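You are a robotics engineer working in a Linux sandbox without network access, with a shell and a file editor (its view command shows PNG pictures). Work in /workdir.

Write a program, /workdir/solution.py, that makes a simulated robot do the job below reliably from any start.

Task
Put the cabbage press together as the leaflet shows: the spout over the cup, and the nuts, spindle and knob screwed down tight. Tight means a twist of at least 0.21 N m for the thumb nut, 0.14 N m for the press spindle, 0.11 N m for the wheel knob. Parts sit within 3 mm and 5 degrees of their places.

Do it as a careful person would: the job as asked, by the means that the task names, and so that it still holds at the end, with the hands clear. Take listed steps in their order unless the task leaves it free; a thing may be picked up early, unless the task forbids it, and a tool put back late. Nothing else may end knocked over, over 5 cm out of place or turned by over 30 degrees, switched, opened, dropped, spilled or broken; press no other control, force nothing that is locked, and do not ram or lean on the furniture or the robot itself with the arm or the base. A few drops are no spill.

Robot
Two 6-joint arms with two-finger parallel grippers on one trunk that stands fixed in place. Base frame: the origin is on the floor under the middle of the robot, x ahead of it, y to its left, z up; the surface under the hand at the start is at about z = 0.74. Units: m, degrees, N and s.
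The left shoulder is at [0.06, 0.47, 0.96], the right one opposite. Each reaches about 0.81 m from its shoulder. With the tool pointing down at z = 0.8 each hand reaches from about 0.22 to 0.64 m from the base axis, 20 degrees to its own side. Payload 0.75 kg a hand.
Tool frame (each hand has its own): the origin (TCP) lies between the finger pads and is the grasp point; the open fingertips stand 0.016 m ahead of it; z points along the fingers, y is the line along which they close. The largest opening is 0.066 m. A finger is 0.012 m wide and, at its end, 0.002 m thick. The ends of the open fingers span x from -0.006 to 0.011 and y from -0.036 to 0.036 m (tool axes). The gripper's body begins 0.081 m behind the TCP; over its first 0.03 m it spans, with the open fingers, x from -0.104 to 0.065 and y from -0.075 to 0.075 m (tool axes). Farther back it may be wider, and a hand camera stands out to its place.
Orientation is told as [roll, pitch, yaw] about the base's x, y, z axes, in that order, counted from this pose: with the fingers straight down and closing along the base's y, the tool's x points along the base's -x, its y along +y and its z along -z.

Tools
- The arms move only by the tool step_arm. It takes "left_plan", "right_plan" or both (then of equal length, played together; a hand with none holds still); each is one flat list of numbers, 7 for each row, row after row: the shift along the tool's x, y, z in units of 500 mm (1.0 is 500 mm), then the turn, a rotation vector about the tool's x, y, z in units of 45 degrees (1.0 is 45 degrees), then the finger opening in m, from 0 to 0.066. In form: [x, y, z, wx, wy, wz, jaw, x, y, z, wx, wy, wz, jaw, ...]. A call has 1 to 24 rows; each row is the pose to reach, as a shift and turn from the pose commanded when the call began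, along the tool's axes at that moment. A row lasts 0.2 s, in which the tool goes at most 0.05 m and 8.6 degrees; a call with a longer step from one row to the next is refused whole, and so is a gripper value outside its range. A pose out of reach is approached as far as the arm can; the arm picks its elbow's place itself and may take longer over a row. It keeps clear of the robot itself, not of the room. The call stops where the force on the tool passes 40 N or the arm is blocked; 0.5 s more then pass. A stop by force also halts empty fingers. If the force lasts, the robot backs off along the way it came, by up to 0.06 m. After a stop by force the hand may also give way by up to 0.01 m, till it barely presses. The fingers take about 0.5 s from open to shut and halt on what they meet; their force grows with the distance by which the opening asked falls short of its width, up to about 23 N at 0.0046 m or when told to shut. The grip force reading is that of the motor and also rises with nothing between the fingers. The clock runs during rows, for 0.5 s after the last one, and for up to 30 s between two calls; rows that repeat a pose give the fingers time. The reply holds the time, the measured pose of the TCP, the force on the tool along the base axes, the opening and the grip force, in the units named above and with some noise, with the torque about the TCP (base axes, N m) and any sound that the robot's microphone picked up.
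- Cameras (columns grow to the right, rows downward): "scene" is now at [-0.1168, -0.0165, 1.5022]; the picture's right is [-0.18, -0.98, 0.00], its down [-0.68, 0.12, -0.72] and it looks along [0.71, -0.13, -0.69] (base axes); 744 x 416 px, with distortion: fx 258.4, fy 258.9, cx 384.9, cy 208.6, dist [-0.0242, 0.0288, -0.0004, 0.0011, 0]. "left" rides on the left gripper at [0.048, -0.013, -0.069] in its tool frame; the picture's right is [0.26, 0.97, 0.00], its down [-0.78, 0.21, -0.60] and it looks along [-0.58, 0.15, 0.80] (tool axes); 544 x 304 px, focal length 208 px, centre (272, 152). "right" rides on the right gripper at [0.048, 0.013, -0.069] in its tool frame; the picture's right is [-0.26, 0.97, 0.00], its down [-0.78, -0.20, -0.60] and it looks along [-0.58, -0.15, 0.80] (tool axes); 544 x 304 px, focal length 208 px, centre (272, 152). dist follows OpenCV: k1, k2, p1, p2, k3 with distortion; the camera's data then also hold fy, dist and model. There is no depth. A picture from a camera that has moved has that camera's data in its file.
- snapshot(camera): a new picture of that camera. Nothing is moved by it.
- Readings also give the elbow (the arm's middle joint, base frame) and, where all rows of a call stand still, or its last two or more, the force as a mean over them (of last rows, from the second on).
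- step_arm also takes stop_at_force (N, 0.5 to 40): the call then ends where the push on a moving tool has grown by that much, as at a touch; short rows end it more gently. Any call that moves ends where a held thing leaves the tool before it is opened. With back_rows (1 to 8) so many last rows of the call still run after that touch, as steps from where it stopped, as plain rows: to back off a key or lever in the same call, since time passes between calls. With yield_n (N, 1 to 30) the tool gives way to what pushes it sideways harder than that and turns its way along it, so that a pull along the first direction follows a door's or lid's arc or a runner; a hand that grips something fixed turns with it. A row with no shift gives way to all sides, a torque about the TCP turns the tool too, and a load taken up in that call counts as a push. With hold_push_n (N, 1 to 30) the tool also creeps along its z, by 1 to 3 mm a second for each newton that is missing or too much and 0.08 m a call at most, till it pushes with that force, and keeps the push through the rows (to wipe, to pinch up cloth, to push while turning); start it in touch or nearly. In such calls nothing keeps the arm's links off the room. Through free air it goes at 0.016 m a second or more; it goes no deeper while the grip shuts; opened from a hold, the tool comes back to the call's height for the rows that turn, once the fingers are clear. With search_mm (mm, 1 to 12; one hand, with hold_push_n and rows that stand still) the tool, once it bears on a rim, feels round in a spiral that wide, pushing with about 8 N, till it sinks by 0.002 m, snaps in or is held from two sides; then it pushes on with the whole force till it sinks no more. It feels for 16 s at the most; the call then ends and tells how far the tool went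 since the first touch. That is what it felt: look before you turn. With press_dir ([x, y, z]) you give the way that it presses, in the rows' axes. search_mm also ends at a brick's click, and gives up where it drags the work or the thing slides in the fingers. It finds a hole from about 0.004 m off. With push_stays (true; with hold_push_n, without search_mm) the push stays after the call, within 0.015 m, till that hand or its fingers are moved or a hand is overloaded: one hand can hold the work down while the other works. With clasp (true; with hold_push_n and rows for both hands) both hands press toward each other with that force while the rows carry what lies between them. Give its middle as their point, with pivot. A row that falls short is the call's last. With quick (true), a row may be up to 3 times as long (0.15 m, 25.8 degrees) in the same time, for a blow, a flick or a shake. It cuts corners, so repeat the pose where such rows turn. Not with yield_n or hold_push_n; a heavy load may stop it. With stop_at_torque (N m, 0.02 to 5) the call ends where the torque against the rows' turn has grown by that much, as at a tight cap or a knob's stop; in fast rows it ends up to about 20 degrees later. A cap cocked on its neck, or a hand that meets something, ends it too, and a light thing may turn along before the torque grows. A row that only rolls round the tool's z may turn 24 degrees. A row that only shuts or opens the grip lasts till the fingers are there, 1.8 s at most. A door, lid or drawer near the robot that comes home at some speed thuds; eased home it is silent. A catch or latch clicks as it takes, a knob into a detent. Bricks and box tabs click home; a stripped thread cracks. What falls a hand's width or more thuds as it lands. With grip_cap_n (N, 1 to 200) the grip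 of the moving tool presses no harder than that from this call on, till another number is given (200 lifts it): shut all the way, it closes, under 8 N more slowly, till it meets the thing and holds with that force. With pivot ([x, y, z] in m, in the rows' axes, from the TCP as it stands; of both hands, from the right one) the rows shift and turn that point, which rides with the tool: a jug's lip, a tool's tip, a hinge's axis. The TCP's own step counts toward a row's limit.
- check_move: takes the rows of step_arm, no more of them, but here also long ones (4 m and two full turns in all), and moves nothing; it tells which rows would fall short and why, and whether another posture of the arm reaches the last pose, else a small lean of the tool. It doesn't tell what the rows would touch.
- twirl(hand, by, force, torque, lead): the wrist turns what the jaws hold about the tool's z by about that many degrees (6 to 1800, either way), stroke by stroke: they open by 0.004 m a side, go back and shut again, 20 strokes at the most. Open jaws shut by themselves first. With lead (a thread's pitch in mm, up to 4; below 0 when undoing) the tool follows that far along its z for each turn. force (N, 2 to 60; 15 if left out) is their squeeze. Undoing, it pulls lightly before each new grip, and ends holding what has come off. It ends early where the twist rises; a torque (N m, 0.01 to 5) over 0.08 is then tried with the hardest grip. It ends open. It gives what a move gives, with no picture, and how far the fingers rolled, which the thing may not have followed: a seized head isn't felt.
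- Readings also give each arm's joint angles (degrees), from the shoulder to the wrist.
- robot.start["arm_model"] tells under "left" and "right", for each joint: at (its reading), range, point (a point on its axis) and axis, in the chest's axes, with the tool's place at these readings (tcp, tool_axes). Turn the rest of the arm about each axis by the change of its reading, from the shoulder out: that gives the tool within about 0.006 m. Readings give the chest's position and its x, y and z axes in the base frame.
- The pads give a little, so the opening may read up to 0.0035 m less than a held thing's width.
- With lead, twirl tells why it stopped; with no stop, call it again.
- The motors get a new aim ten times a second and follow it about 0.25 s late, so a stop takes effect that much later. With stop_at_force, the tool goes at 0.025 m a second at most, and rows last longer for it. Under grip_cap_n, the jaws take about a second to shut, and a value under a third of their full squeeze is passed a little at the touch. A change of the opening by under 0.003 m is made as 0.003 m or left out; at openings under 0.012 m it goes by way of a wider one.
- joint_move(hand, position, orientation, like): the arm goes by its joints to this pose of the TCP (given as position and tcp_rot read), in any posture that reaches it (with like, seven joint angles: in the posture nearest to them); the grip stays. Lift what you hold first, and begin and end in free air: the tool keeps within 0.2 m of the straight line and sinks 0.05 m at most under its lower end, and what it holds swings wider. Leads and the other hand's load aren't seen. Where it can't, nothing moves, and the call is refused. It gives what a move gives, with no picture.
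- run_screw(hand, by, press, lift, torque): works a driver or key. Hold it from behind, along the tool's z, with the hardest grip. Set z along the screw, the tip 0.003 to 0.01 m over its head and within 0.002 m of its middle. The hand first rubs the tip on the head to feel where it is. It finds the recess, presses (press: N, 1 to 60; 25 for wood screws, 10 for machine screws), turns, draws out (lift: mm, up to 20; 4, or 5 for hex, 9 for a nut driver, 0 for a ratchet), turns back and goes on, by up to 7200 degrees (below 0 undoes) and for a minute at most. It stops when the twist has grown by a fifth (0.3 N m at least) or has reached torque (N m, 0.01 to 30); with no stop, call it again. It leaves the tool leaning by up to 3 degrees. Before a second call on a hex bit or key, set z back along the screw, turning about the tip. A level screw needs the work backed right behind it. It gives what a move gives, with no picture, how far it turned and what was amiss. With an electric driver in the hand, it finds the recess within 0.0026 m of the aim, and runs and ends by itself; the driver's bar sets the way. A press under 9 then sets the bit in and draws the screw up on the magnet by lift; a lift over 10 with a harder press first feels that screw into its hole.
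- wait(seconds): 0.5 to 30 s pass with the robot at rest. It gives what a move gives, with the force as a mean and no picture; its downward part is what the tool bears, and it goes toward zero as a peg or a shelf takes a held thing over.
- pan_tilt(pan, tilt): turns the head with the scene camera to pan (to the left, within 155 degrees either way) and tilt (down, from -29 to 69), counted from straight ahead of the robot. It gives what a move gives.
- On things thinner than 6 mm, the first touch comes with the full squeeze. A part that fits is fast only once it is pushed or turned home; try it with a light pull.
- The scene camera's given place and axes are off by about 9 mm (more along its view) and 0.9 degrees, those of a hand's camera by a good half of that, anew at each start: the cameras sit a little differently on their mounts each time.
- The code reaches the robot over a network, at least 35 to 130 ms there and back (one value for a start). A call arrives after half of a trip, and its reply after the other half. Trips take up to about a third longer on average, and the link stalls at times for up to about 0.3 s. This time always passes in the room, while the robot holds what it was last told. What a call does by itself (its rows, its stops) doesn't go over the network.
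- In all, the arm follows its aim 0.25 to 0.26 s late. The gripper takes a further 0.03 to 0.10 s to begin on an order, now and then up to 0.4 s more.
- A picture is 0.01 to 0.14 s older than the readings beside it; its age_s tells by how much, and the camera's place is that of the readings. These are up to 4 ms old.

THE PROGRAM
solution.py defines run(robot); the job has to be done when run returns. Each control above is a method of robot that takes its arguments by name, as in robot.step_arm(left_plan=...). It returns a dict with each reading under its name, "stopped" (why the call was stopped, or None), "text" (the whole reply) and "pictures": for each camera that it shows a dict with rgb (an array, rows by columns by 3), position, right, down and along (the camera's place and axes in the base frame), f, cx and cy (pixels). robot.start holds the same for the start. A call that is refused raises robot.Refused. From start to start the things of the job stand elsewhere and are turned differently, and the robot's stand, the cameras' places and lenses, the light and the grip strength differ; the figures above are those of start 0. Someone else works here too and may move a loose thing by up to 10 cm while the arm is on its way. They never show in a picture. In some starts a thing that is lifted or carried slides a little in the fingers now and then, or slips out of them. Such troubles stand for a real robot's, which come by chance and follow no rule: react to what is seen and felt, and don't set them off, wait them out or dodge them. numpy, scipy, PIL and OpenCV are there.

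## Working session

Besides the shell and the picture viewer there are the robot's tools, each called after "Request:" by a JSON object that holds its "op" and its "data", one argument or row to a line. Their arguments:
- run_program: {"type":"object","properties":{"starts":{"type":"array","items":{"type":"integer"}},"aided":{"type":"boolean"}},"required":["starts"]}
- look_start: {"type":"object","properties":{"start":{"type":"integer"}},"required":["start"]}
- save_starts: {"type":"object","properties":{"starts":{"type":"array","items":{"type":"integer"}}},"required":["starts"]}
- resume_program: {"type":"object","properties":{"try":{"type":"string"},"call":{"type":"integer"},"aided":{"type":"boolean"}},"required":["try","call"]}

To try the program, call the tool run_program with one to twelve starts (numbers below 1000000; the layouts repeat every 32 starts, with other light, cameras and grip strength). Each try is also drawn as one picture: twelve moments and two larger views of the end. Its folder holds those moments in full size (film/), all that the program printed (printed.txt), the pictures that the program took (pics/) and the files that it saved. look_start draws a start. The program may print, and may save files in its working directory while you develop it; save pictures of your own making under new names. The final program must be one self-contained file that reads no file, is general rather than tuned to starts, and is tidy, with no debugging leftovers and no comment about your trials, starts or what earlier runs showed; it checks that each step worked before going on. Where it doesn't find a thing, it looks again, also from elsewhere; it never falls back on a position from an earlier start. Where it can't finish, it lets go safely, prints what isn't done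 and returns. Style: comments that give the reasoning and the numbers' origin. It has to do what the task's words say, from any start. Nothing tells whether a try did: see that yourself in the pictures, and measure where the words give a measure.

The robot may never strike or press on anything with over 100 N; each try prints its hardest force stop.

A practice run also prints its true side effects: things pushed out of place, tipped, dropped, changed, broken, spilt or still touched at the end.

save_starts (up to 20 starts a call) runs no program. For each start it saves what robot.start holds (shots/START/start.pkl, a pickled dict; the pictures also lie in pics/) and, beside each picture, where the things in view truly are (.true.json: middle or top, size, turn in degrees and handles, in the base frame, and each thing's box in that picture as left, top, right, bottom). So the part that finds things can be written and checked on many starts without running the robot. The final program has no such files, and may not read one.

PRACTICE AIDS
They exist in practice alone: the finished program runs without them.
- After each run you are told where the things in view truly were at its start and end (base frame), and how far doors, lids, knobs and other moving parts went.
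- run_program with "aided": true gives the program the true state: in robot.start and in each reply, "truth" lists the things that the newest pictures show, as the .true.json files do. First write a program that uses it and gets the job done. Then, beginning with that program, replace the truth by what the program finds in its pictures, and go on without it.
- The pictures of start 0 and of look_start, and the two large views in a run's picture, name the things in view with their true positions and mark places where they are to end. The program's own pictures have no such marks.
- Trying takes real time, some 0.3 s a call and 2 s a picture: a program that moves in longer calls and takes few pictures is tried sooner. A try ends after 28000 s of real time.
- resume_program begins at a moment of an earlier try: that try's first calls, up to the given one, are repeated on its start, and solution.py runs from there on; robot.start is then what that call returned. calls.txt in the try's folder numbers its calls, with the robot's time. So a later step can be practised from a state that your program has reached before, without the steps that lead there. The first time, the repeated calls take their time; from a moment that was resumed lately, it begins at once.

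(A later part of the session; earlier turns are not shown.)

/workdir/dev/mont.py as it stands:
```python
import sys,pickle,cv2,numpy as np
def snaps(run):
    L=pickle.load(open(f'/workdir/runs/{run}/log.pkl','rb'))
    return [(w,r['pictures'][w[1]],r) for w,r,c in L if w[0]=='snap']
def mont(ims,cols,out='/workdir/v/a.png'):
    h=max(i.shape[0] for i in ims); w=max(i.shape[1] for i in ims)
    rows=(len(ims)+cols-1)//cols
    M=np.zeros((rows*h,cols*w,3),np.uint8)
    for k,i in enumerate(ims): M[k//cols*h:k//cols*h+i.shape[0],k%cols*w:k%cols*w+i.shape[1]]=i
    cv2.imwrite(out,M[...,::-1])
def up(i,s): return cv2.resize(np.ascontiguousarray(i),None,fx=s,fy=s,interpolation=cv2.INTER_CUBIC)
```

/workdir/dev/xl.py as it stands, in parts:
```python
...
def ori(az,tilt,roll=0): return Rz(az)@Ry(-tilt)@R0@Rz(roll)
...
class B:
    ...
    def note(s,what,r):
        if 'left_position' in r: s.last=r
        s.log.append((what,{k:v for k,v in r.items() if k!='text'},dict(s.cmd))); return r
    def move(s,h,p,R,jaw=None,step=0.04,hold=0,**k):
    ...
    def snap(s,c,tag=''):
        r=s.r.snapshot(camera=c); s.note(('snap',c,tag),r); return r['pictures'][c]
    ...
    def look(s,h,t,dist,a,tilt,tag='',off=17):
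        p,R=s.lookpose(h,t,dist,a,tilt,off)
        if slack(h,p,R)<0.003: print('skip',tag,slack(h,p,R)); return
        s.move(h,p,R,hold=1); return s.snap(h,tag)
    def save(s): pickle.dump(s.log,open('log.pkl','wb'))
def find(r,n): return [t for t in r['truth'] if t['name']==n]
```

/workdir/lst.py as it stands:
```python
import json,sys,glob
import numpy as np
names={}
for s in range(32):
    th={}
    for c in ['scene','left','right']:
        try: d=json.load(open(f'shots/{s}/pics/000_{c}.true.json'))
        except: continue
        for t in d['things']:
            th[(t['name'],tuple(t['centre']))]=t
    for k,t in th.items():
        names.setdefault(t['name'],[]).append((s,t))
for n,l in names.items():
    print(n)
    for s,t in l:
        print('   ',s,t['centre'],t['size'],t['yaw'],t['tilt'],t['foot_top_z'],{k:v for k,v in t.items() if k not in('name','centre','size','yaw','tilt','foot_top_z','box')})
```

View /workdir/v/a.png

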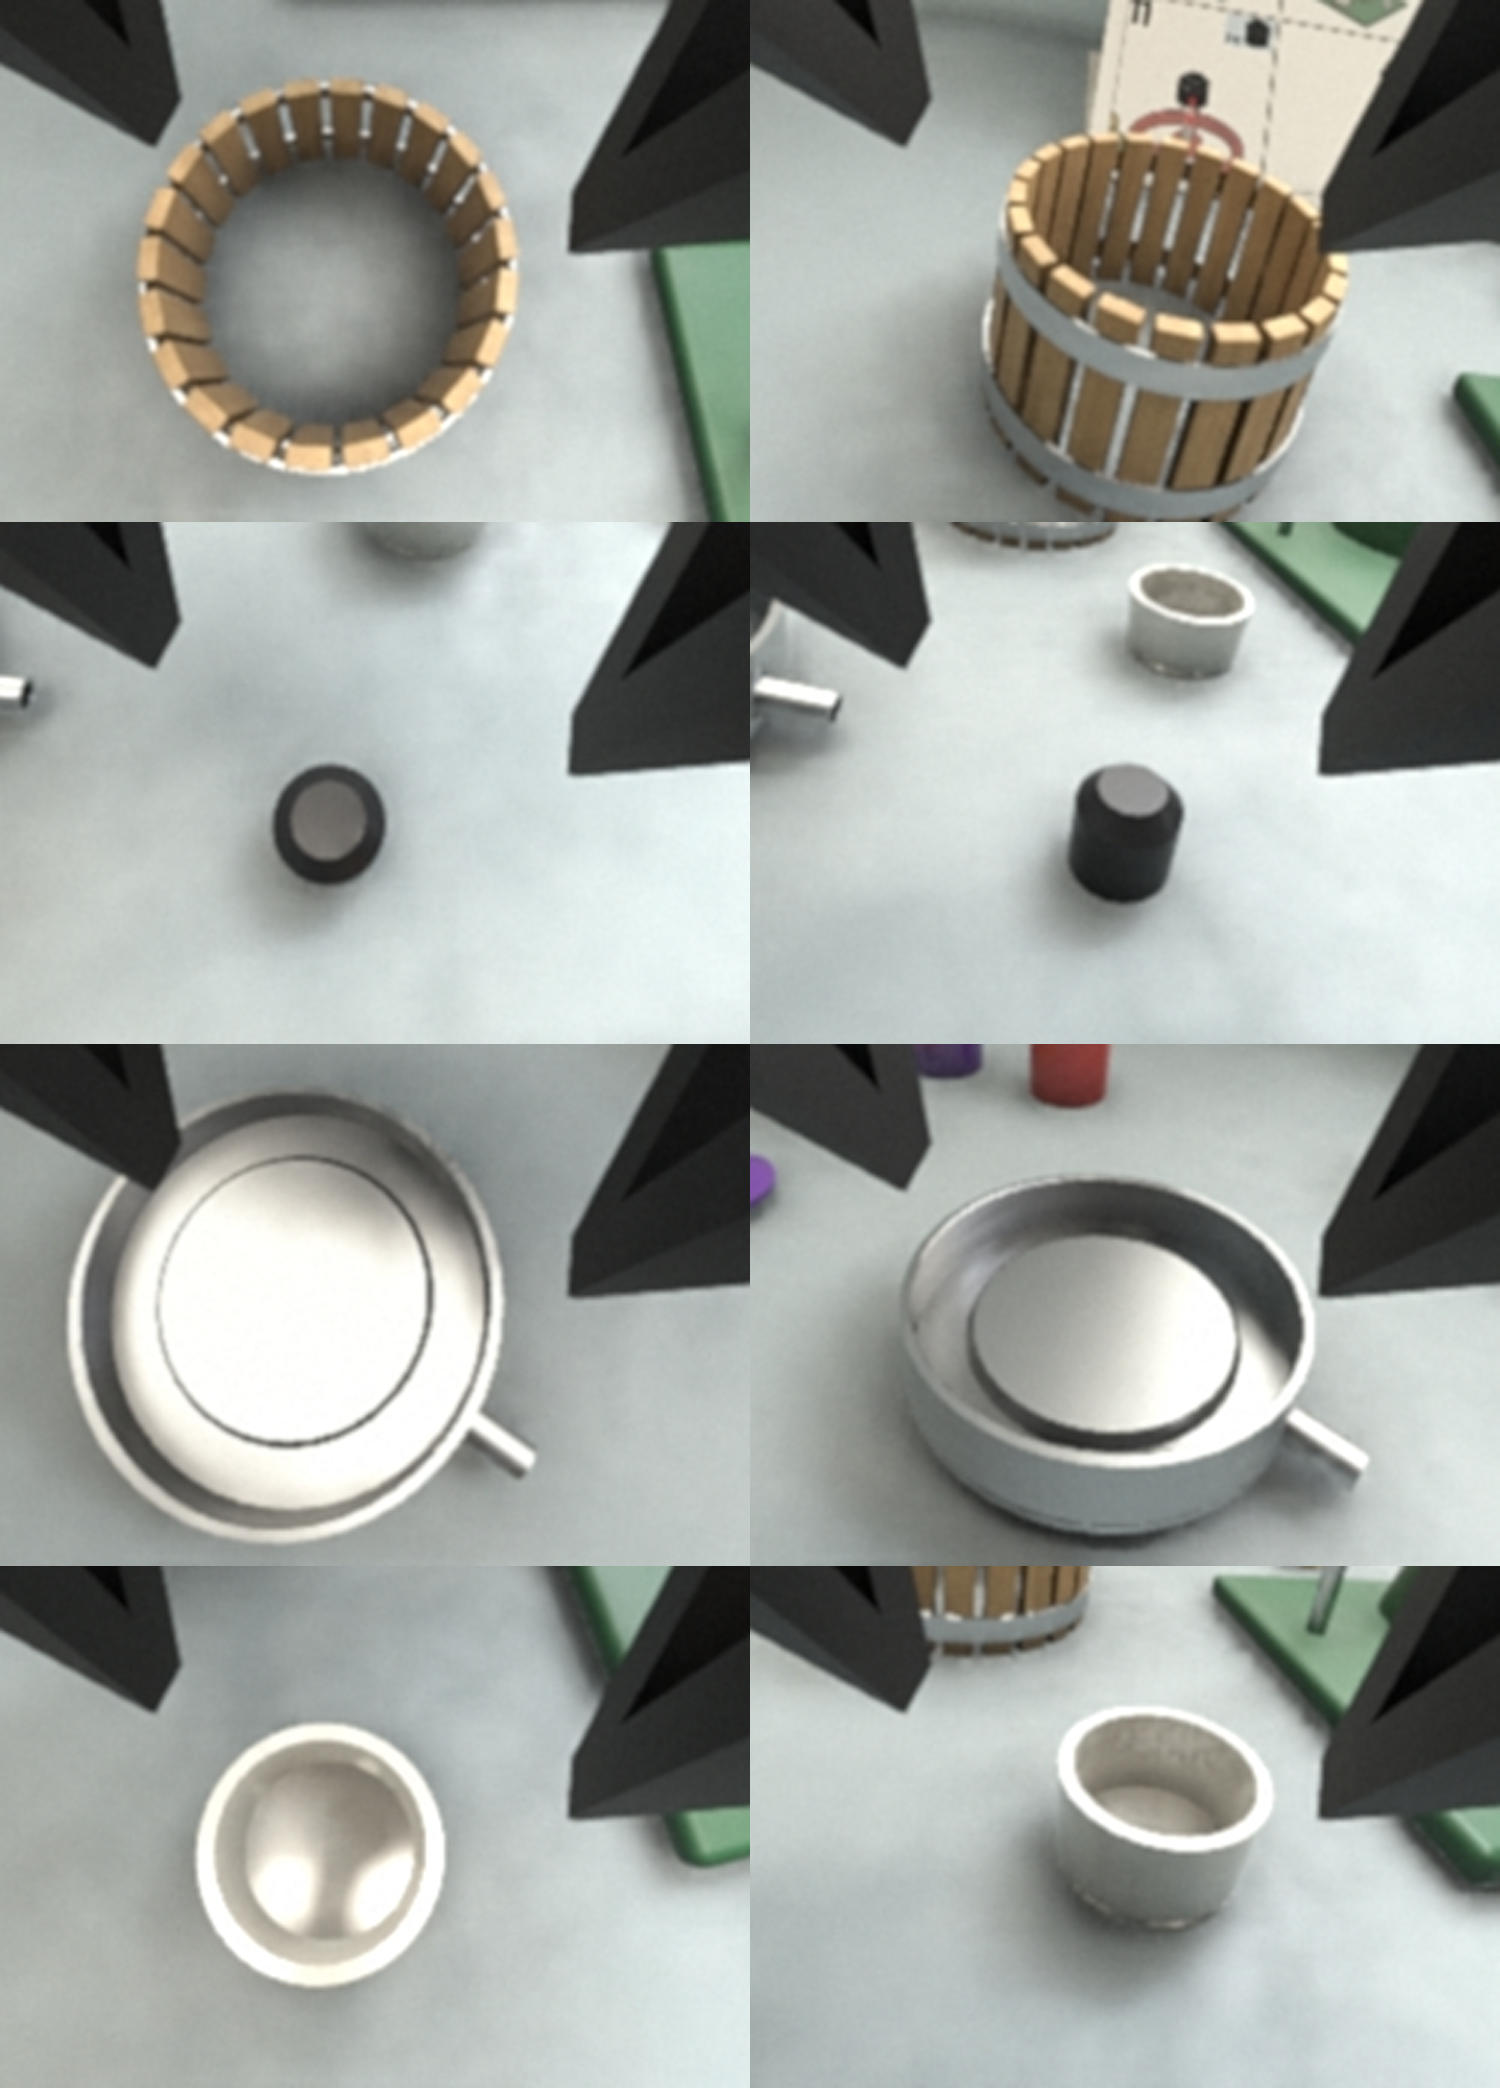

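View /workdir/v/b.png

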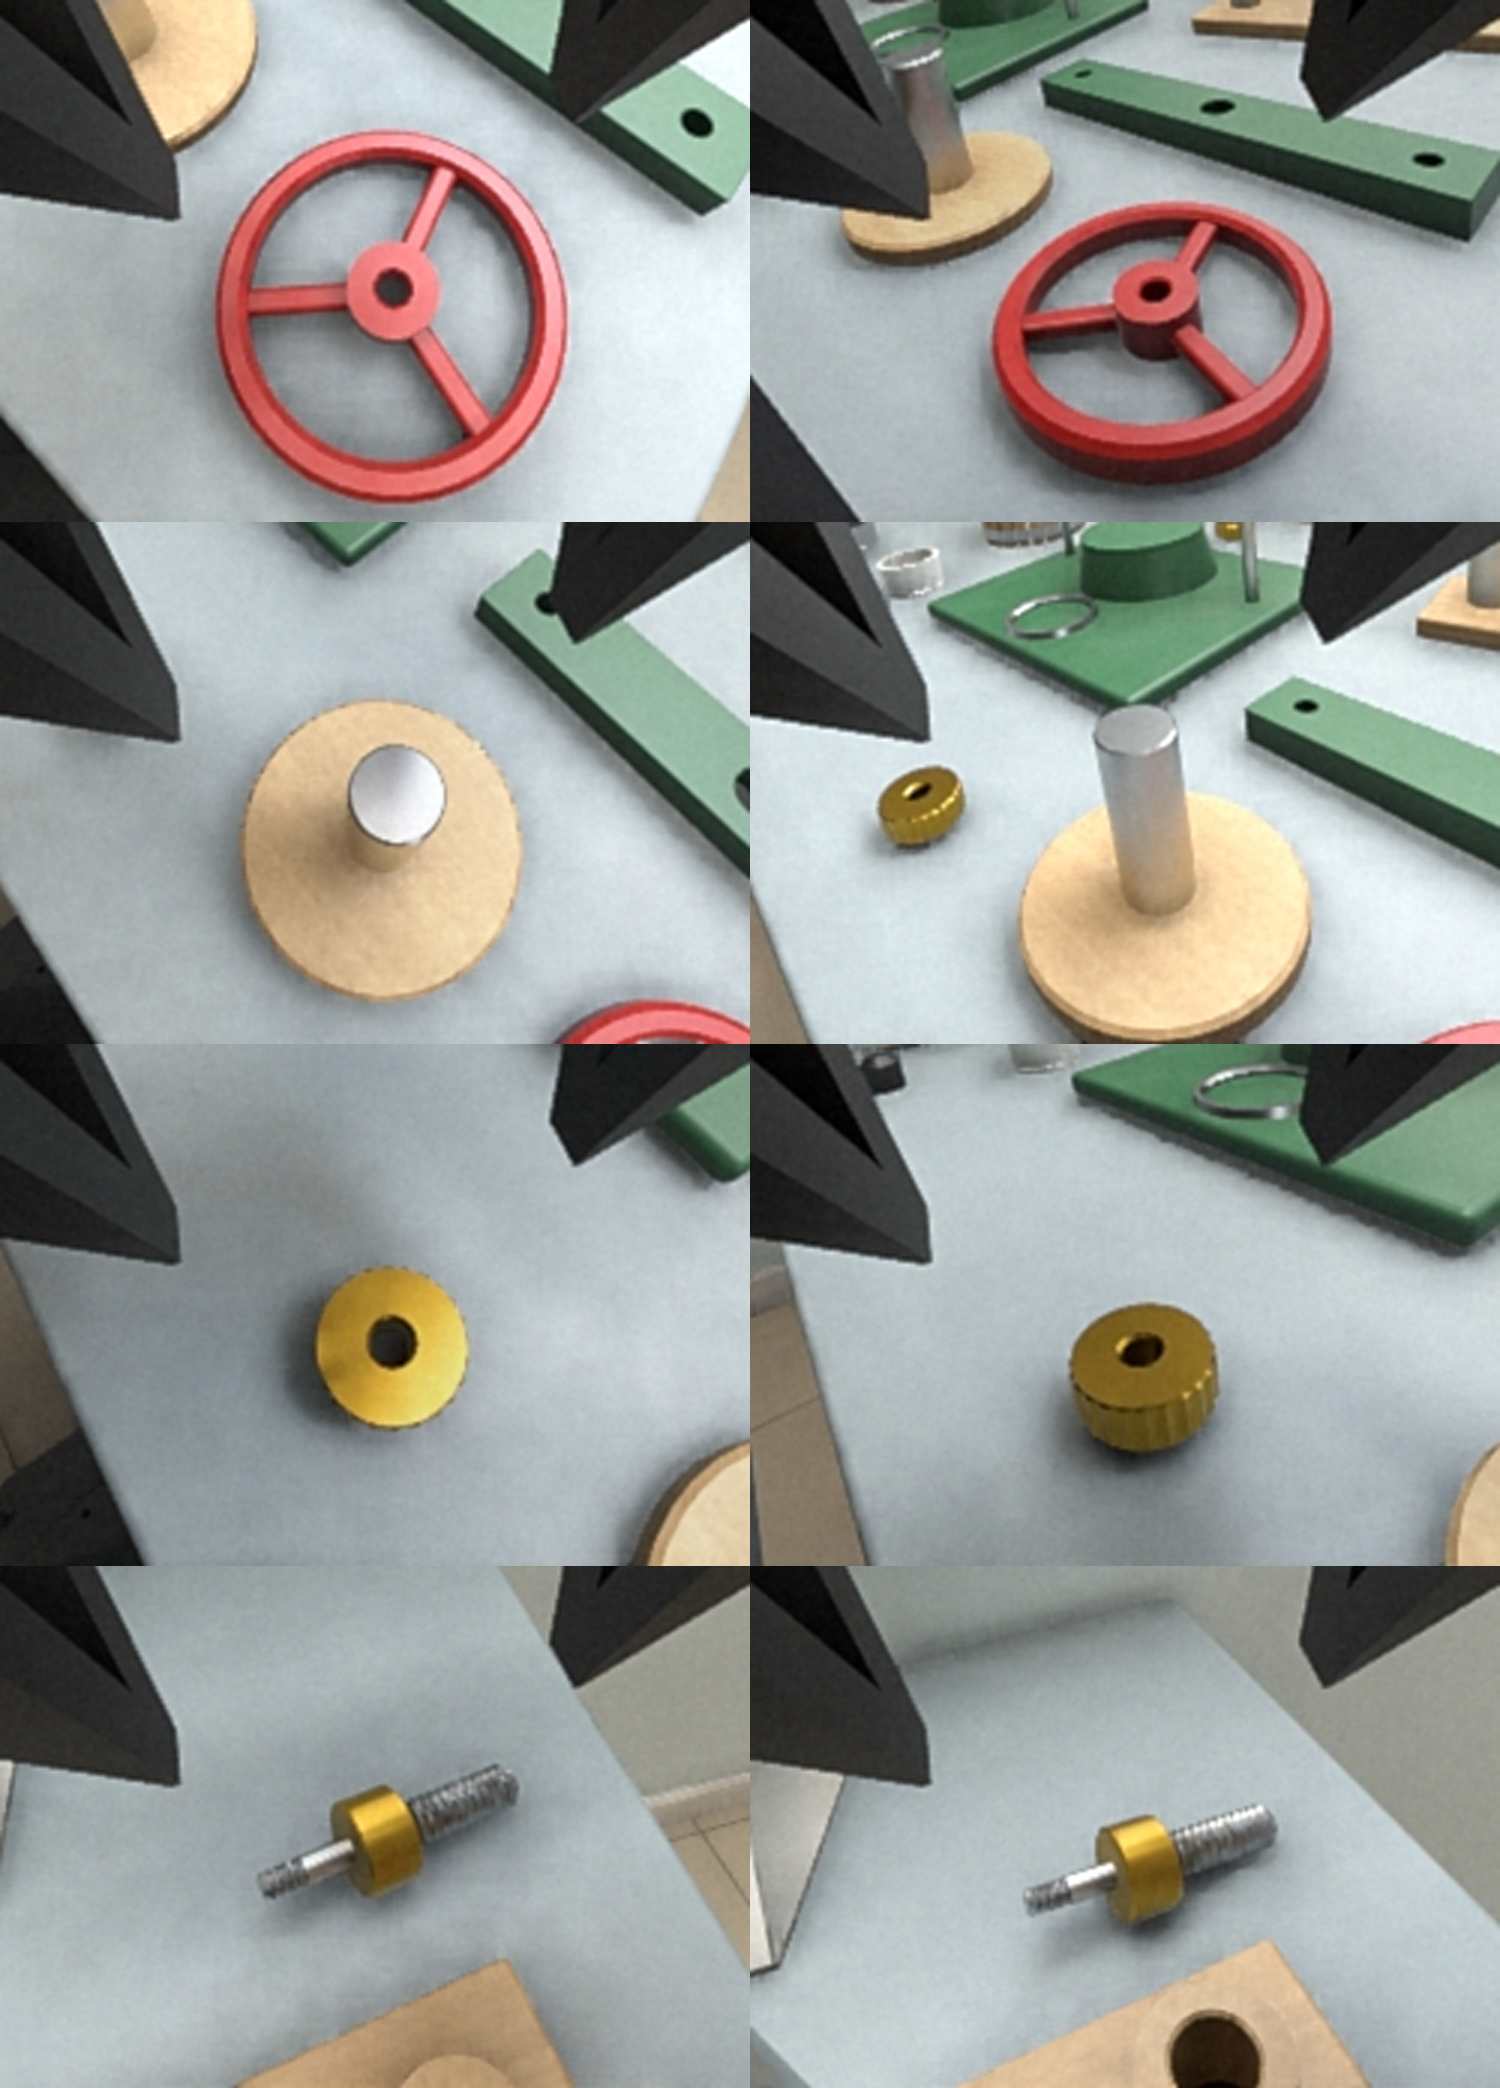

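View /workdir/v/c.png

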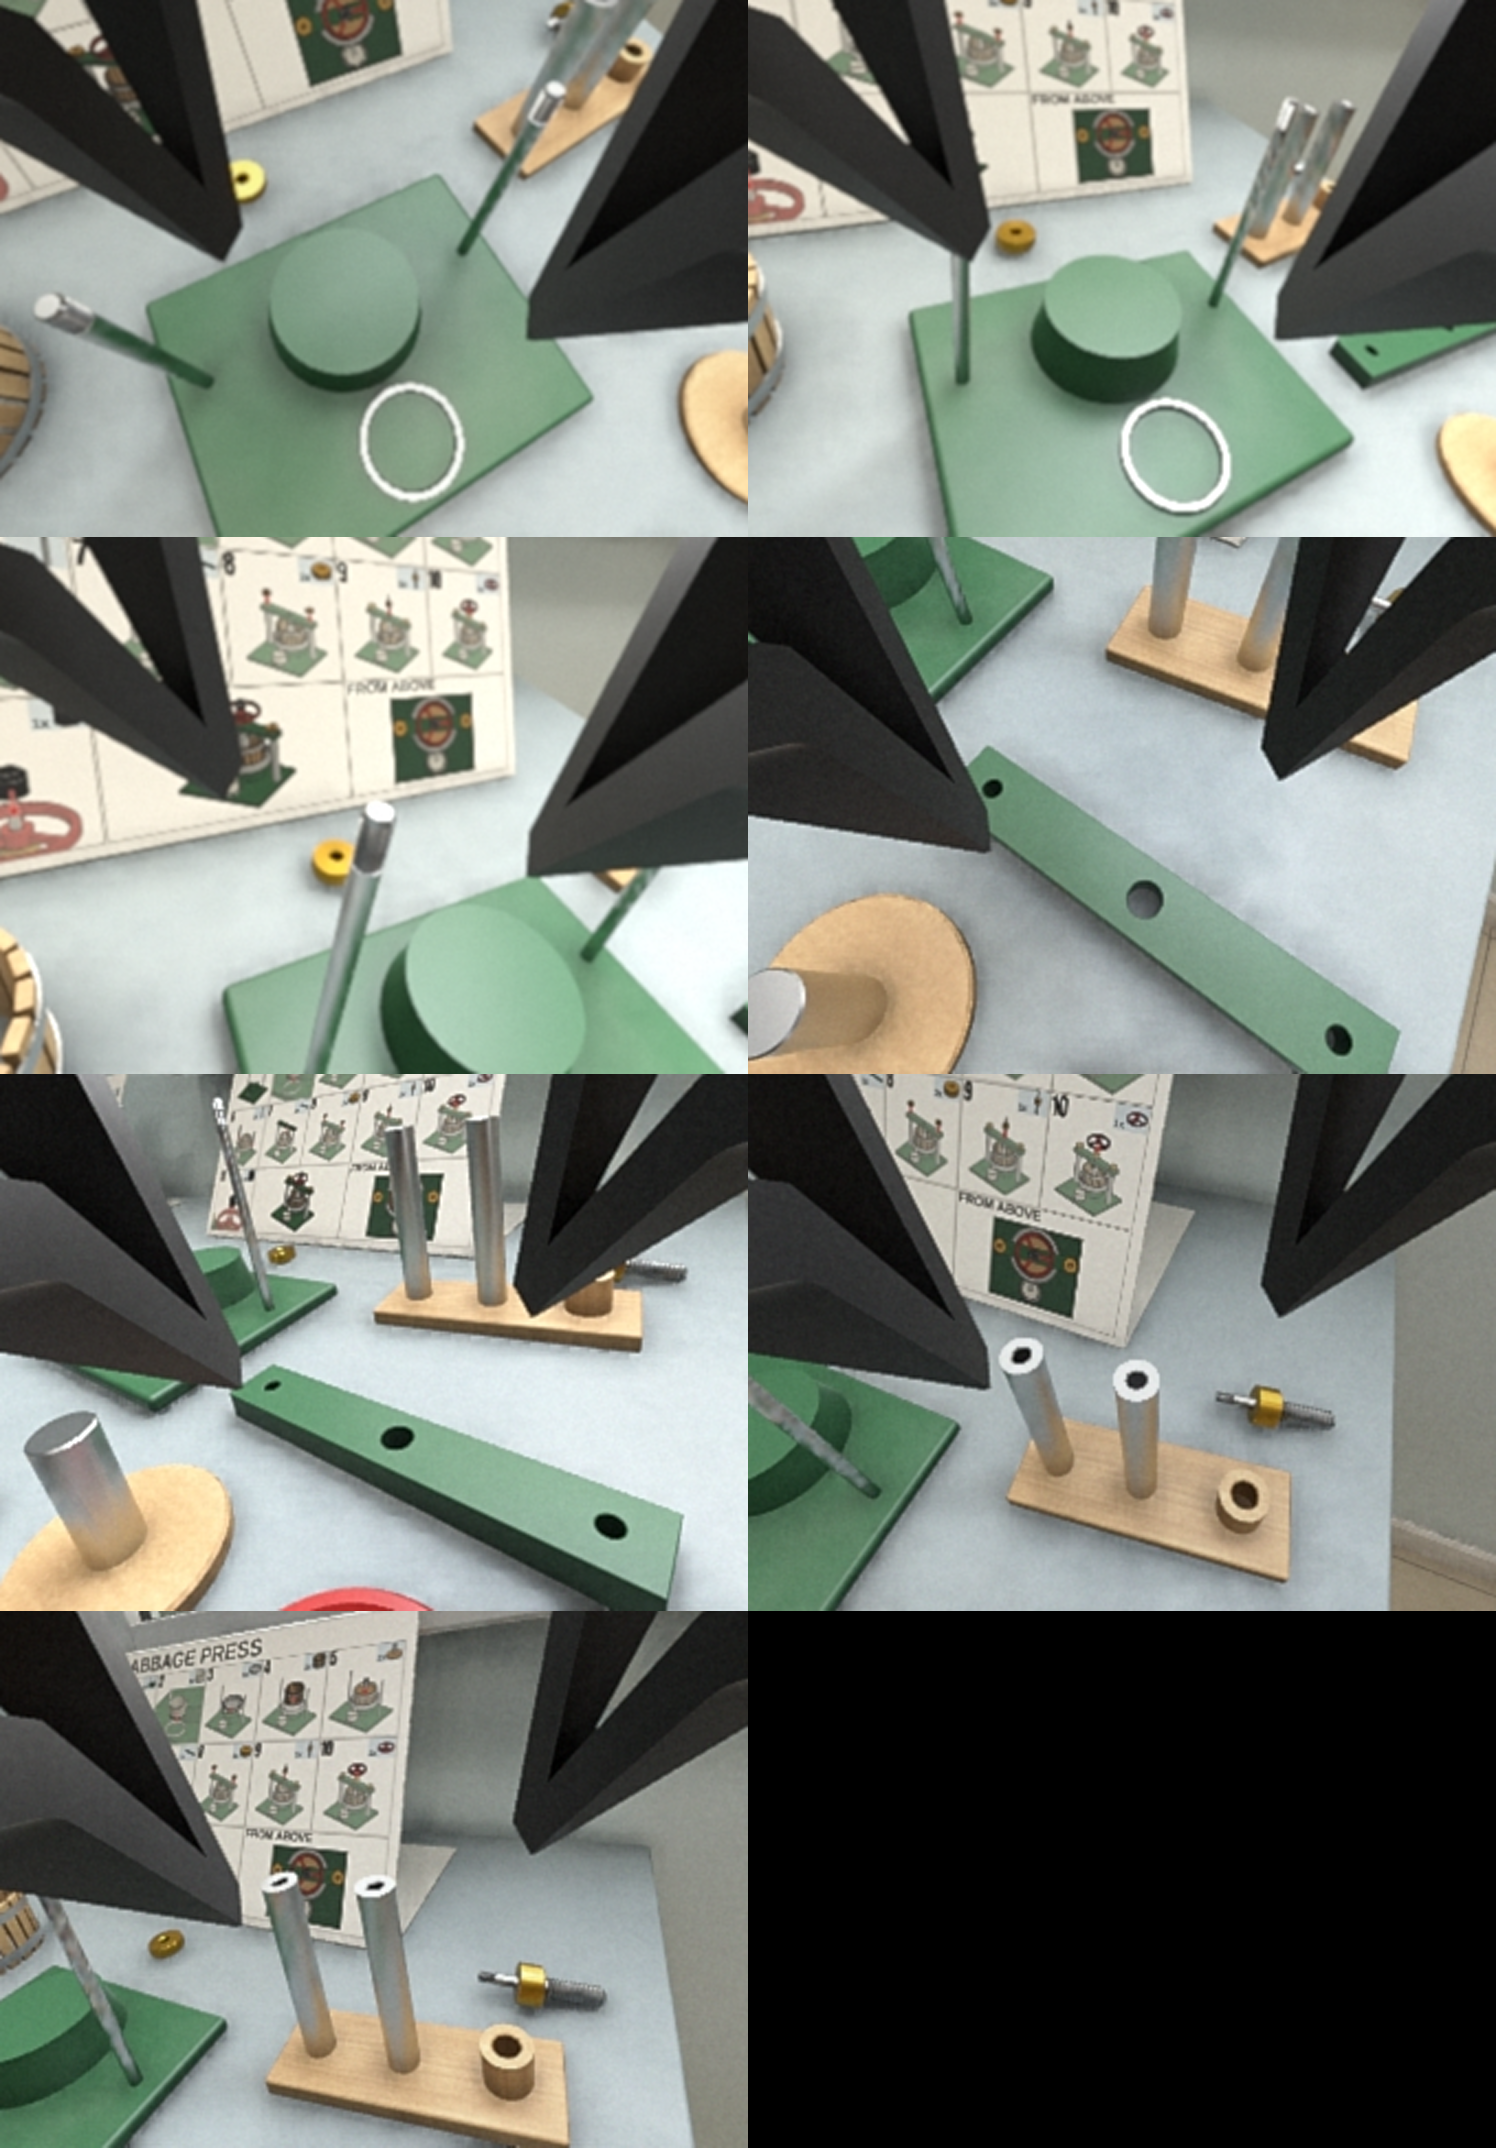

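```bash
cd /workdir; cat > solution.py <<'E'
import sys; sys.path.insert(0,'/workdir/dev')
from xl import *
def run(robot):
    b=B(robot); T=robot.start
    def c(n,i=0): return np.array(find(T,n)[i]['centre'])
    b.move('left',[0.3,0.4,1.05],ori(0,0)); b.move('right',[0.3,-0.4,1.05],ori(0,0))
    b.note('pt',robot.pan_tilt(pan=0,tilt=50))
    b.move('right',[0.28,-0.12,0.98],ori(0,0))
    b.look('left',[0.3,-0.12,1.07],0.32,-90,65,'gripper')
    b.move('right',[0.28,-0.12,0.98],ori(90,0))
    b.snap('left','gripper')
    b.move('right',[0.28,-0.12,0.98],ori(90,0),jaw=0.0,hold=3)
    b.snap('left','gripper'); b.snap('right','shut')
    b.move('right',[0.28,-0.12,0.98],ori(0,0),jaw=0.028,hold=3)
    b.snap('left','gripper'); b.snap('right','28')
    b.move('right',[0.3,-0.4,1.05],ori(0,0),jaw=0.066)
    t=c('press base'); rod=np.array([t[0]+0.025,t[1]+0.086,0.80])
    R=ori(-45,65)
    b.move('left',rod-0.1*R[:,2]+[0,0,0.15],R)
    b.move('left',rod-0.07*R[:,2]+[0,0,0.02],R); b.snap('left','rod')
    b.move('left',rod+0.005*R[:,2],R); b.snap('left','rod')
    b.move('left',rod+0.005*R[:,2],R,jaw=0,hold=3); b.snap('left','rod')
    for i in range(1,5):
        r=b.move('left',rod+0.005*R[:,2]+np.array([-0.018,0.0,0])*i,R,step=0.005,stop_at_force=20)
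        print(find(b.r.snapshot(camera='scene'),'press base'))
        if r['stopped']: break
    b.move('left',b.cmd['left'][0],R,jaw=0.066,hold=3)
    b.move('left',b.cmd['left'][0]-0.06*R[:,2],R)
    b.save()
E
```

```text
(no output)
```

Request:
{"op": "run_program", "data": {
  "starts": [12],
  "aided": true
}}

```text
start 12: the program ran to its end; ended at 34 s after 26 calls; force stops 0; side effects: none; picture: runs/007_start12/film.png
truly, at the start (base frame, m): juice cup middle [0.381, 0.105, 0.753], turned 119.0 degrees; juice pan middle [0.456, 0.335, 0.755], turned -89.0 degrees; slatted press basket middle [0.626, 0.316, 0.771], turned 12.0 degrees; press plunger middle [0.424, -0.072, 0.772], turned -110.0 degrees; column sleeve middle [0.615, -0.09, 0.812], turned -90.0 degrees; column sleeve middle [0.615, -0.145, 0.812], turned -90.0 degrees; cross beam middle [0.542, -0.148, 0.748], turned -96.0 degrees; hand wheel middle [0.435, -0.212, 0.747], turned -165.0 degrees; thumb nut middle [0.32, -0.199, 0.747], turned -21.0 degrees; thumb nut middle [0.372, 0.037, 0.747], turned 160.0 degrees; press spindle middle [0.672, -0.194, 0.756], turned 8.0 degrees; wheel knob middle [0.438, 0.544, 0.751], turned -128.0 degrees; press base middle [0.519, 0.11, 0.823], turned -90.0 degrees
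truly, at the end (base frame, m): juice cup middle [0.381, 0.105, 0.753], turned 119.0 degrees; juice pan middle [0.456, 0.335, 0.755], turned -89.0 degrees; slatted press basket middle [0.626, 0.316, 0.771], turned 12.0 degrees; press plunger middle [0.424, -0.072, 0.772], turned -110.0 degrees; column sleeve middle [0.615, -0.09, 0.812], turned -90.0 degrees; column sleeve middle [0.615, -0.145, 0.812], turned -90.0 degrees; cross beam middle [0.542, -0.148, 0.748], turned -96.0 degrees; hand wheel middle [0.435, -0.212, 0.747], turned -165.0 degrees; thumb nut middle [0.32, -0.199, 0.747], turned -21.0 degrees; thumb nut middle [0.372, 0.037, 0.747], turned 160.0 degrees; press spindle middle [0.672, -0.194, 0.756], turned 8.0 degrees; wheel knob middle [0.438, 0.544, 0.751], turned -128.0 degrees; press base middle [0.517, 0.112, 0.823], turned -89.0 degrees; press leaflet middle [0.82, 0.084, 0.873], turned -92.0 degrees; red dip pot middle [0.62, 0.57, 0.762], turned -90.0 degrees; peg board middle [0.615, -0.15, 0.758], turned -90.0 degrees
move left [0.3  0.4  1.05] slack 0.223 err mm [ 0.   0.3 -0.9] deg [-0.2  0.2  0.1] F [6.1, -2.5, 3.5] w 0.066 0.1 None
move right [ 0.3  -0.4   1.05] slack 0.223 err mm [ 1.3  0.5 -1.4] deg [ 0.6  0.4 -0.1] F [6.9, 2.4, 3.8] w 0.066 0.1 None
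move right [ 0.28 -0.12  0.98] slack 0.138 err mm [ 0.3 -2.8 -1.9] deg [0.1 0.4 0.3] F [-4.1, -8.7, -2.4] w 0.066 0.1 None
move left [0.2922 0.1141 1.1289] slack 0.220 err mm [-0.7     3.0351 -2.2775] deg [0.1 0.2 0.6] F [-4.9, 4.4, -1.1] w 0.066 0.0 None
move right [ 0.28 -0.12  0.98] slack 0.138 err mm [-0.3 -1.4 -1. ] deg [ 0.   0.2 -0.4] F [-1.9, -3.1, -1.1] w 0.066 0.1 None
move right [ 0.28 -0.12  0.98] slack 0.138 err mm [ 0.  -1.4 -0.9] deg [ 0.   0.1 -0.2] F [-1.3, -1.0, -1.3] w 0.0 22.1 None
move right [ 0.28 -0.12  0.98] slack 0.138 err mm [-0.2 -0.9 -0.6] deg [0.1 0.2 0.5] F [-2.4, -3.6, -0.5] w 0.0279 0.1 None
move right [ 0.3  -0.4   1.05] slack 0.223 err mm [ 1.4  1.9 -2.3] deg [ 0.7 -0.1 -0.2] F [5.9, 1.3, 3.1] w 0.066 0.1 None
move left [0.4799 0.2601 0.9923] slack 0.281 err mm [-3.5144 -2.3856 -0.3618] deg [-0.5  0.1 -0.4] F [-3.9, 2.2, 2.5] w 0.066 0.1 None
move left [0.4991 0.2409 0.8496] slack 0.278 err mm [-2.4401  0.9401  1.9167] deg [-0.5  0.7  0.3] F [-5.3, 2.3, 4.4] w 0.066 0.1 None
move left [0.5472 0.1928 0.7979] slack 0.209 err mm [-2.0043  1.3043  2.8131] deg [-0.6  0.6  0.3] F [-5.2, 2.6, 4.9] w 0.066 0.0 None
move left [0.5472 0.1928 0.7979] slack 0.209 err mm [-5.4043 -6.4957  2.2131] deg [-0.5  0.3 -0.7] F [-7.7, 3.7, 6.2] w 0.0025 27.4 None
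move left [0.5292 0.1928 0.7979] slack 0.225 err mm [ 8.6957 -4.6957  2.4131] deg [-0.7 -0.1  0.1] F [-9.5, 5.3, 4.3] w 0.0025 28.2 stopped in row 4 (left hand): the force on the tool changed by as much as was asked; the commanded pose now lies on the row's line, as far along as the tool got
[{'name': 'press base', 'centre': [0.517, 0.112, 0.823], 'size': [0.21, 0.172, 0.167], 'yaw': -89.0, 'tilt': 0, 'foot_top_z': [0.74, 0.907]}]
move left [0.5379 0.1881 0.8003] slack 0.216 err mm [ 0.9  0.9 -2. ] deg [0.  0.4 0.3] F [-4.8, 2.5, 1.6] w 0.066 0.0 None
move left [0.4994 0.2266 0.8257] slack 0.270 err mm [ 2.4514 -2.6514 -4.4571] deg [-0.1  0.7  0. ] F [5.5, -3.1, -6.7] w 0.066 0.0 None
```

```bash
cd /workdir; python3 - <<'E'
import sys; sys.path.insert(0,'dev')
from mont import *
S=snaps('007_start12')
mont([up(p['rgb'][::-1,::-1],1.3) for w,p,r in S if w[2]!='gripper'][:2]+[up(p['rgb'][::-1,::-1],1.3) for w,p,r in S if w[2]=='gripper'][:3]+[up(p['rgb'][::-1,::-1],1.3) for w,p,r in S if w[2]=='rod'][2:],2)
E
```

```text
(no output)
```

View /workdir/v/a.png

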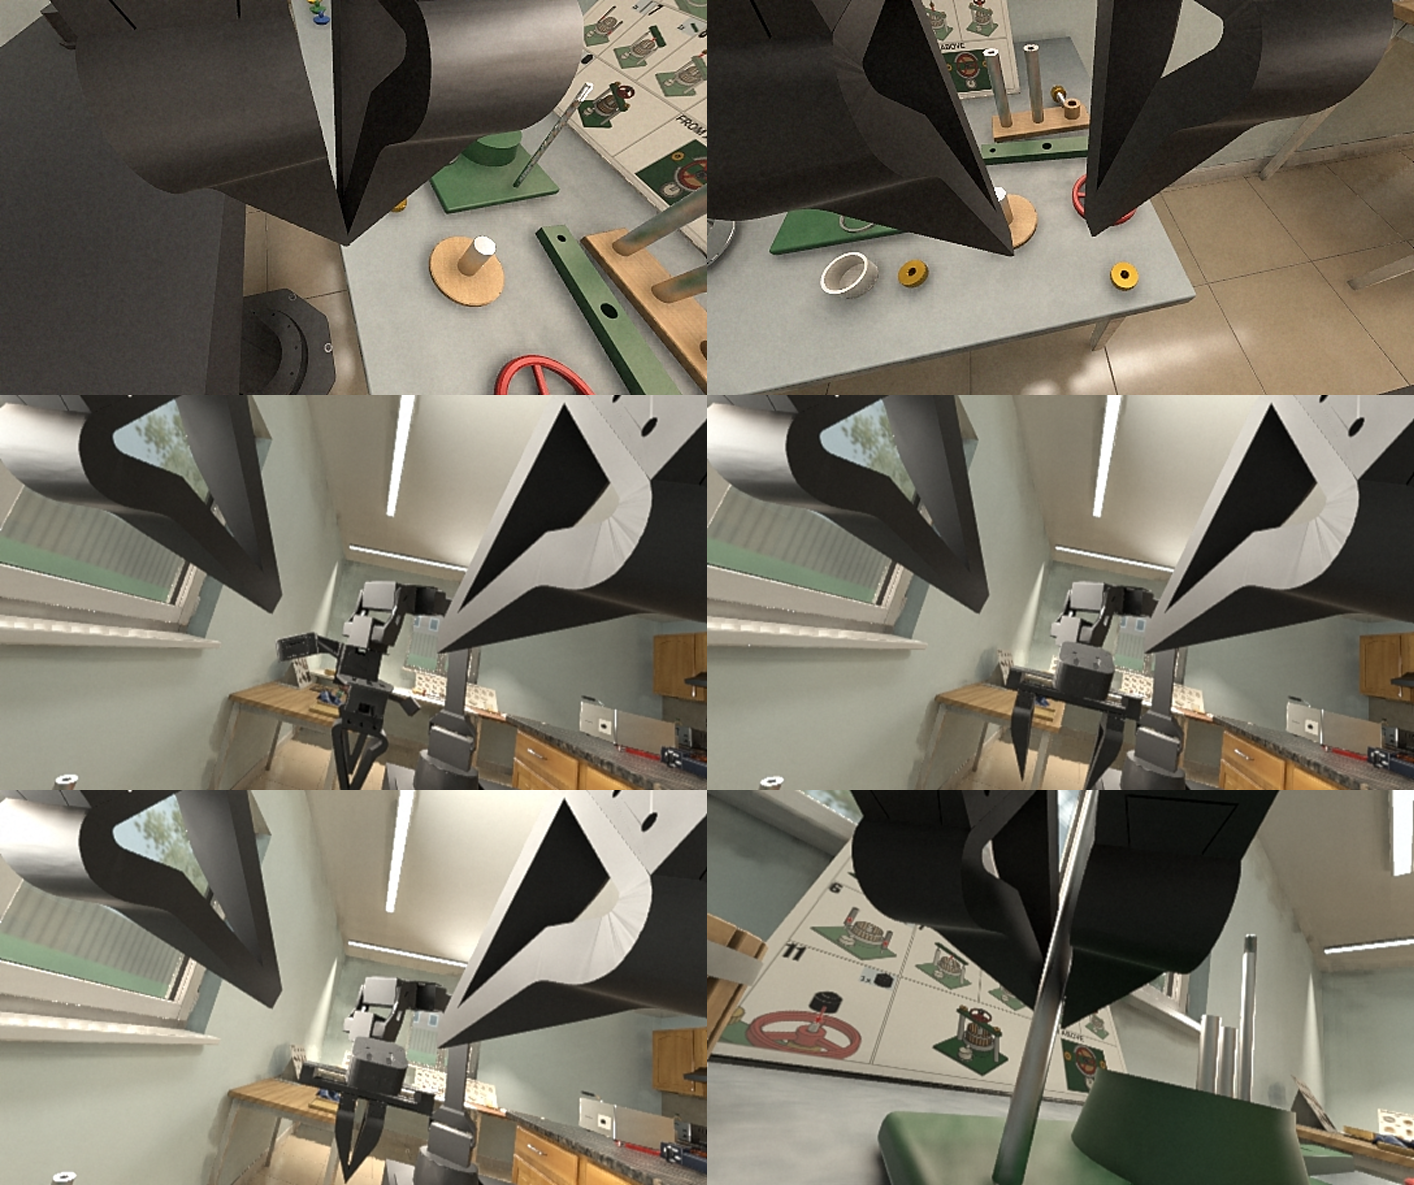

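```bash
cd /workdir; cat > solution.py <<'E'
import sys; sys.path.insert(0,'/workdir/dev')
from xl import *
def run(robot):
    b=B(robot); T=robot.start
    def c(n,i=0): return np.array(find(T,n)[i]['centre'])
    b.move('left',[0.3,0.4,1.05],ori(0,0)); b.move('right',[0.3,-0.4,1.05],ori(0,0))
    b.note('pt',robot.pan_tilt(pan=0,tilt=50))
    t=c('press base'); rod=np.array([t[0]+0.025,t[1]+0.086,0.785])
    R=ori(-20,60)
    b.move('left',rod-0.1*R[:,2]+[0,0,0.15],R)
    b.move('left',rod-0.07*R[:,2]+[0,0,0.02],R)
    b.move('left',rod+0.005*R[:,2],R)
    b.move('left',rod+0.005*R[:,2],R,jaw=0,hold=3)
    for i in range(1,9):
        r=b.move('left',rod+0.005*R[:,2]+np.array([-0.010,0.015,0])*i,R,step=0.005)
        print(find(b.r.snapshot(camera='scene'),'press base'))
        if r['stopped']: break
    b.move('left',b.cmd['left'][0],R,jaw=0.066,hold=3)
    b.move('left',b.cmd['left'][0]-0.06*R[:,2],R)
    b.save()
E
```

```text
(no output)
```

Request:
{"op": "run_program", "data": {
  "starts": [6],
  "aided": true
}}

```text
start 6: the program ran to its end; ended at 26 s after 25 calls; force stops 1, the hardest at 45 N; side effects: cp base was pushed out of place; picture: runs/008_start6/film.png
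truly, at the start (base frame, m): juice cup middle [0.558, 0.266, 0.753], turned -135.0 degrees; juice pan middle [0.43, 0.257, 0.755], turned 6.0 degrees; slatted press basket middle [0.666, 0.41, 0.771], turned -131.0 degrees; press plunger middle [0.414, -0.148, 0.772], turned 75.0 degrees; column sleeve middle [0.704, -0.151, 0.812], turned -99.0 degrees; column sleeve middle [0.695, -0.205, 0.812], turned -99.0 degrees; cross beam middle [0.568, -0.178, 0.748], turned -95.0 degrees; hand wheel middle [0.41, -0.279, 0.747], turned 13.0 degrees; thumb nut middle [0.693, 0.152, 0.747], turned 89.0 degrees; thumb nut middle [0.506, -0.199, 0.747], turned -167.0 degrees; press spindle middle [0.478, -0.29, 0.753], turned -15.0 degrees; wheel knob middle [0.438, 0.486, 0.751], turned 110.0 degrees; press base middle [0.569, 0.06, 0.823], turned -90.0 degrees; peg board middle [0.695, -0.21, 0.758], turned -99.0 degrees
truly, at the end (base frame, m): juice cup middle [0.558, 0.266, 0.753], turned -135.0 degrees; juice pan middle [0.427, 0.262, 0.755], turned 3.0 degrees; slatted press basket middle [0.666, 0.41, 0.771], turned -131.0 degrees; press plunger middle [0.414, -0.148, 0.772], turned 75.0 degrees; column sleeve middle [0.704, -0.151, 0.812], turned -99.0 degrees; column sleeve middle [0.695, -0.205, 0.812], turned -99.0 degrees; cross beam middle [0.568, -0.178, 0.748], turned -95.0 degrees; hand wheel middle [0.41, -0.279, 0.747], turned 13.0 degrees; thumb nut middle [0.693, 0.152, 0.747], turned 89.0 degrees; thumb nut middle [0.506, -0.199, 0.747], turned -167.0 degrees; press spindle middle [0.478, -0.29, 0.753], turned -15.0 degrees; wheel knob middle [0.438, 0.486, 0.751], turned 110.0 degrees; press base middle [0.514, 0.115, 0.823], turned -63.0 degrees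; red dip pot middle [0.67, 0.52, 0.762], turned -90.0 degrees; purple pot lid middle [0.497, 0.605, 0.755], turned -90.0 degrees; yellow dip pot middle [0.585, 0.605, 0.762], turned -90.0 degrees
81 0.1595 0.7825] slack 0.155 err mm [12.831  6.081  7.7  ] deg [-0.6 -1.8  1.3] F [19.9, -8.7, -1.0] w 0.0054 32.5 None
[{'name': 'press base', 'centre': [0.567, 0.061, 0.823], 'size': [0.21, 0.172, 0.167], 'yaw': -88.0, 'tilt': 0, 'foot_top_z': [0.74, 0.907]}]
move left [0.5781 0.1745 0.7825] slack 0.172 err mm [ 8.831 -2.419  7.9  ] deg [-0.6 -1.8  0.4] F [17.5, -11.2, 0.4] w 0.0055 32.9 None
[{'name': 'press base', 'centre': [0.56, 0.065, 0.823], 'size': [0.21, 0.172, 0.167], 'yaw': -84.0, 'tilt': 0, 'foot_top_z': [0.74, 0.907]}]
move left [0.5681 0.1895 0.7825] slack 0.188 err mm [  4.231 -10.719   8.1  ] deg [-0.6 -1.8 -0.7] F [15.9, -13.5, 0.2] w 0.0056 33.0 None
[{'name': 'press base', 'centre': [0.552, 0.071, 0.823], 'size': [0.21, 0.172, 0.167], 'yaw': -79.0, 'tilt': 0, 'foot_top_z': [0.74, 0.907]}]
move left [0.5581 0.2045 0.7825] slack 0.204 err mm [ -0.369 -19.119   8.3  ] deg [-0.6 -1.8 -1.6] F [17.3, -15.6, -2.1] w 0.0056 33.2 None
[{'name': 'press base', 'centre': [0.544, 0.076, 0.823], 'size': [0.21, 0.172, 0.167], 'yaw': -75.0, 'tilt': 0, 'foot_top_z': [0.74, 0.907]}]
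move left [0.5481 0.2195 0.7825] slack 0.220 err mm [ -2.469 -27.819   8.4  ] deg [-0.8 -2.  -2.5] F [17.0, -17.8, -1.2] w 0.0055 32.1 None
[{'name': 'press base', 'centre': [0.537, 0.083, 0.823], 'size': [0.21, 0.172, 0.167], 'yaw': -72.0, 'tilt': 0, 'foot_top_z': [0.74, 0.907]}]
move left [0.5381 0.2345 0.7825] slack 0.236 err mm [ -4.169 -34.319   9.   ] deg [-0.7 -2.  -3.7] F [15.5, -19.7, -2.4] w 0.0056 32.3 None
[{'name': 'press base', 'centre': [0.53, 0.091, 0.823], 'size': [0.21, 0.172, 0.167], 'yaw': -68.0, 'tilt': 0, 'foot_top_z': [0.74, 0.907]}]
move left [0.5281 0.2495 0.7825] slack 0.252 err mm [ -6.169 -38.319   9.1  ] deg [-0.8 -2.3 -4.3] F [13.4, -19.9, -1.0] w 0.0056 32.3 None
[{'name': 'press base', 'centre': [0.522, 0.103, 0.823], 'size': [0.21, 0.172, 0.167], 'yaw': -65.0, 'tilt': 0, 'foot_top_z': [0.74, 0.907]}]
move left [0.5181 0.2645 0.7825] slack 0.267 err mm [ -7.869 -41.719   9.5  ] deg [ 0.1 -2.3 -5. ] F [13.2, -20.3, -3.0] w 0.0056 33.0 None
[{'name': 'press base', 'centre': [0.514, 0.115, 0.823], 'size': [0.21, 0.172, 0.167], 'yaw': -63.0, 'tilt': 0, 'foot_top_z': [0.74, 0.907]}]
move left [0.5181 0.2645 0.7825] slack 0.267 err mm [ -3.069 -12.419   2.6  ] deg [ 0.5 -0.7 -1. ] F [2.6, -5.1, -2.0] w 0.066 1.5 None
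move left [0.4692 0.2823 0.8125] slack 0.324 err mm [ 0.9589 -0.7909 -4.    ] deg [1.  0.1 0.6] F [4.6, -2.3, -6.6] w 0.0657 0.0 None
```

```bash
cd /workdir; grep -n stopped runs/008_start6/printed.txt | cut -c1-300; ls -l --time-style=full-iso runs/006_start7/solution.py runs/006_start7/printed.txt runs/006_start7/film.png runs/006_start7/pics/000_left.json| cut -c30-
python3 - <<'E'
import sys; sys.path.insert(0,'dev')
from mont import *
S=snaps('006_start7')
p=S[0][1]; print({k:v for k,v in p.items() if k!='rgb'})
mont([up(p['rgb'][130:330,150:620],3)],1)
E
```

```text
5:move left [0.5981 0.1445 0.7825] slack 0.139 err mm [-15.269   0.281  15.2  ] deg [-0.7  0.1 -0.6] F [-9.9, 7.6, 7.7] w 0.0653 0.0 stopped in row 3 (left hand): the force on the tool passed its limit at 45 N (the readings are from after the stop); the commanded pose is now the measured one
703 1970-01-01 00:00:00.000000000 +0000 runs/006_start7/film.png
194 1970-01-01 00:00:00.000000000 +0000 runs/006_start7/pics/000_left.json
020 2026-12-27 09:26:29.710873293 +0000 runs/006_start7/printed.txt
643 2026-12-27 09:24:03.021912152 +0000 runs/006_start7/solution.py
{'position': array([-1.2190e-01,  1.0000e-04,  1.4923e+00]), 'right': array([ 0.0015, -1.    ,  0.    ]), 'down': array([-0.7668, -0.0011, -0.6419]), 'along': array([ 0.6419,  0.0009, -0.7668]), 'f': 267.4, 'cx': 384.9, 'cy': 208.6, 'fy': 268.0, 'dist': array([-0.0242,  0.0288, -0.0004,  0.0011,  0.    ]), 'model': 'radial', 'age_s': 0.117}
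```

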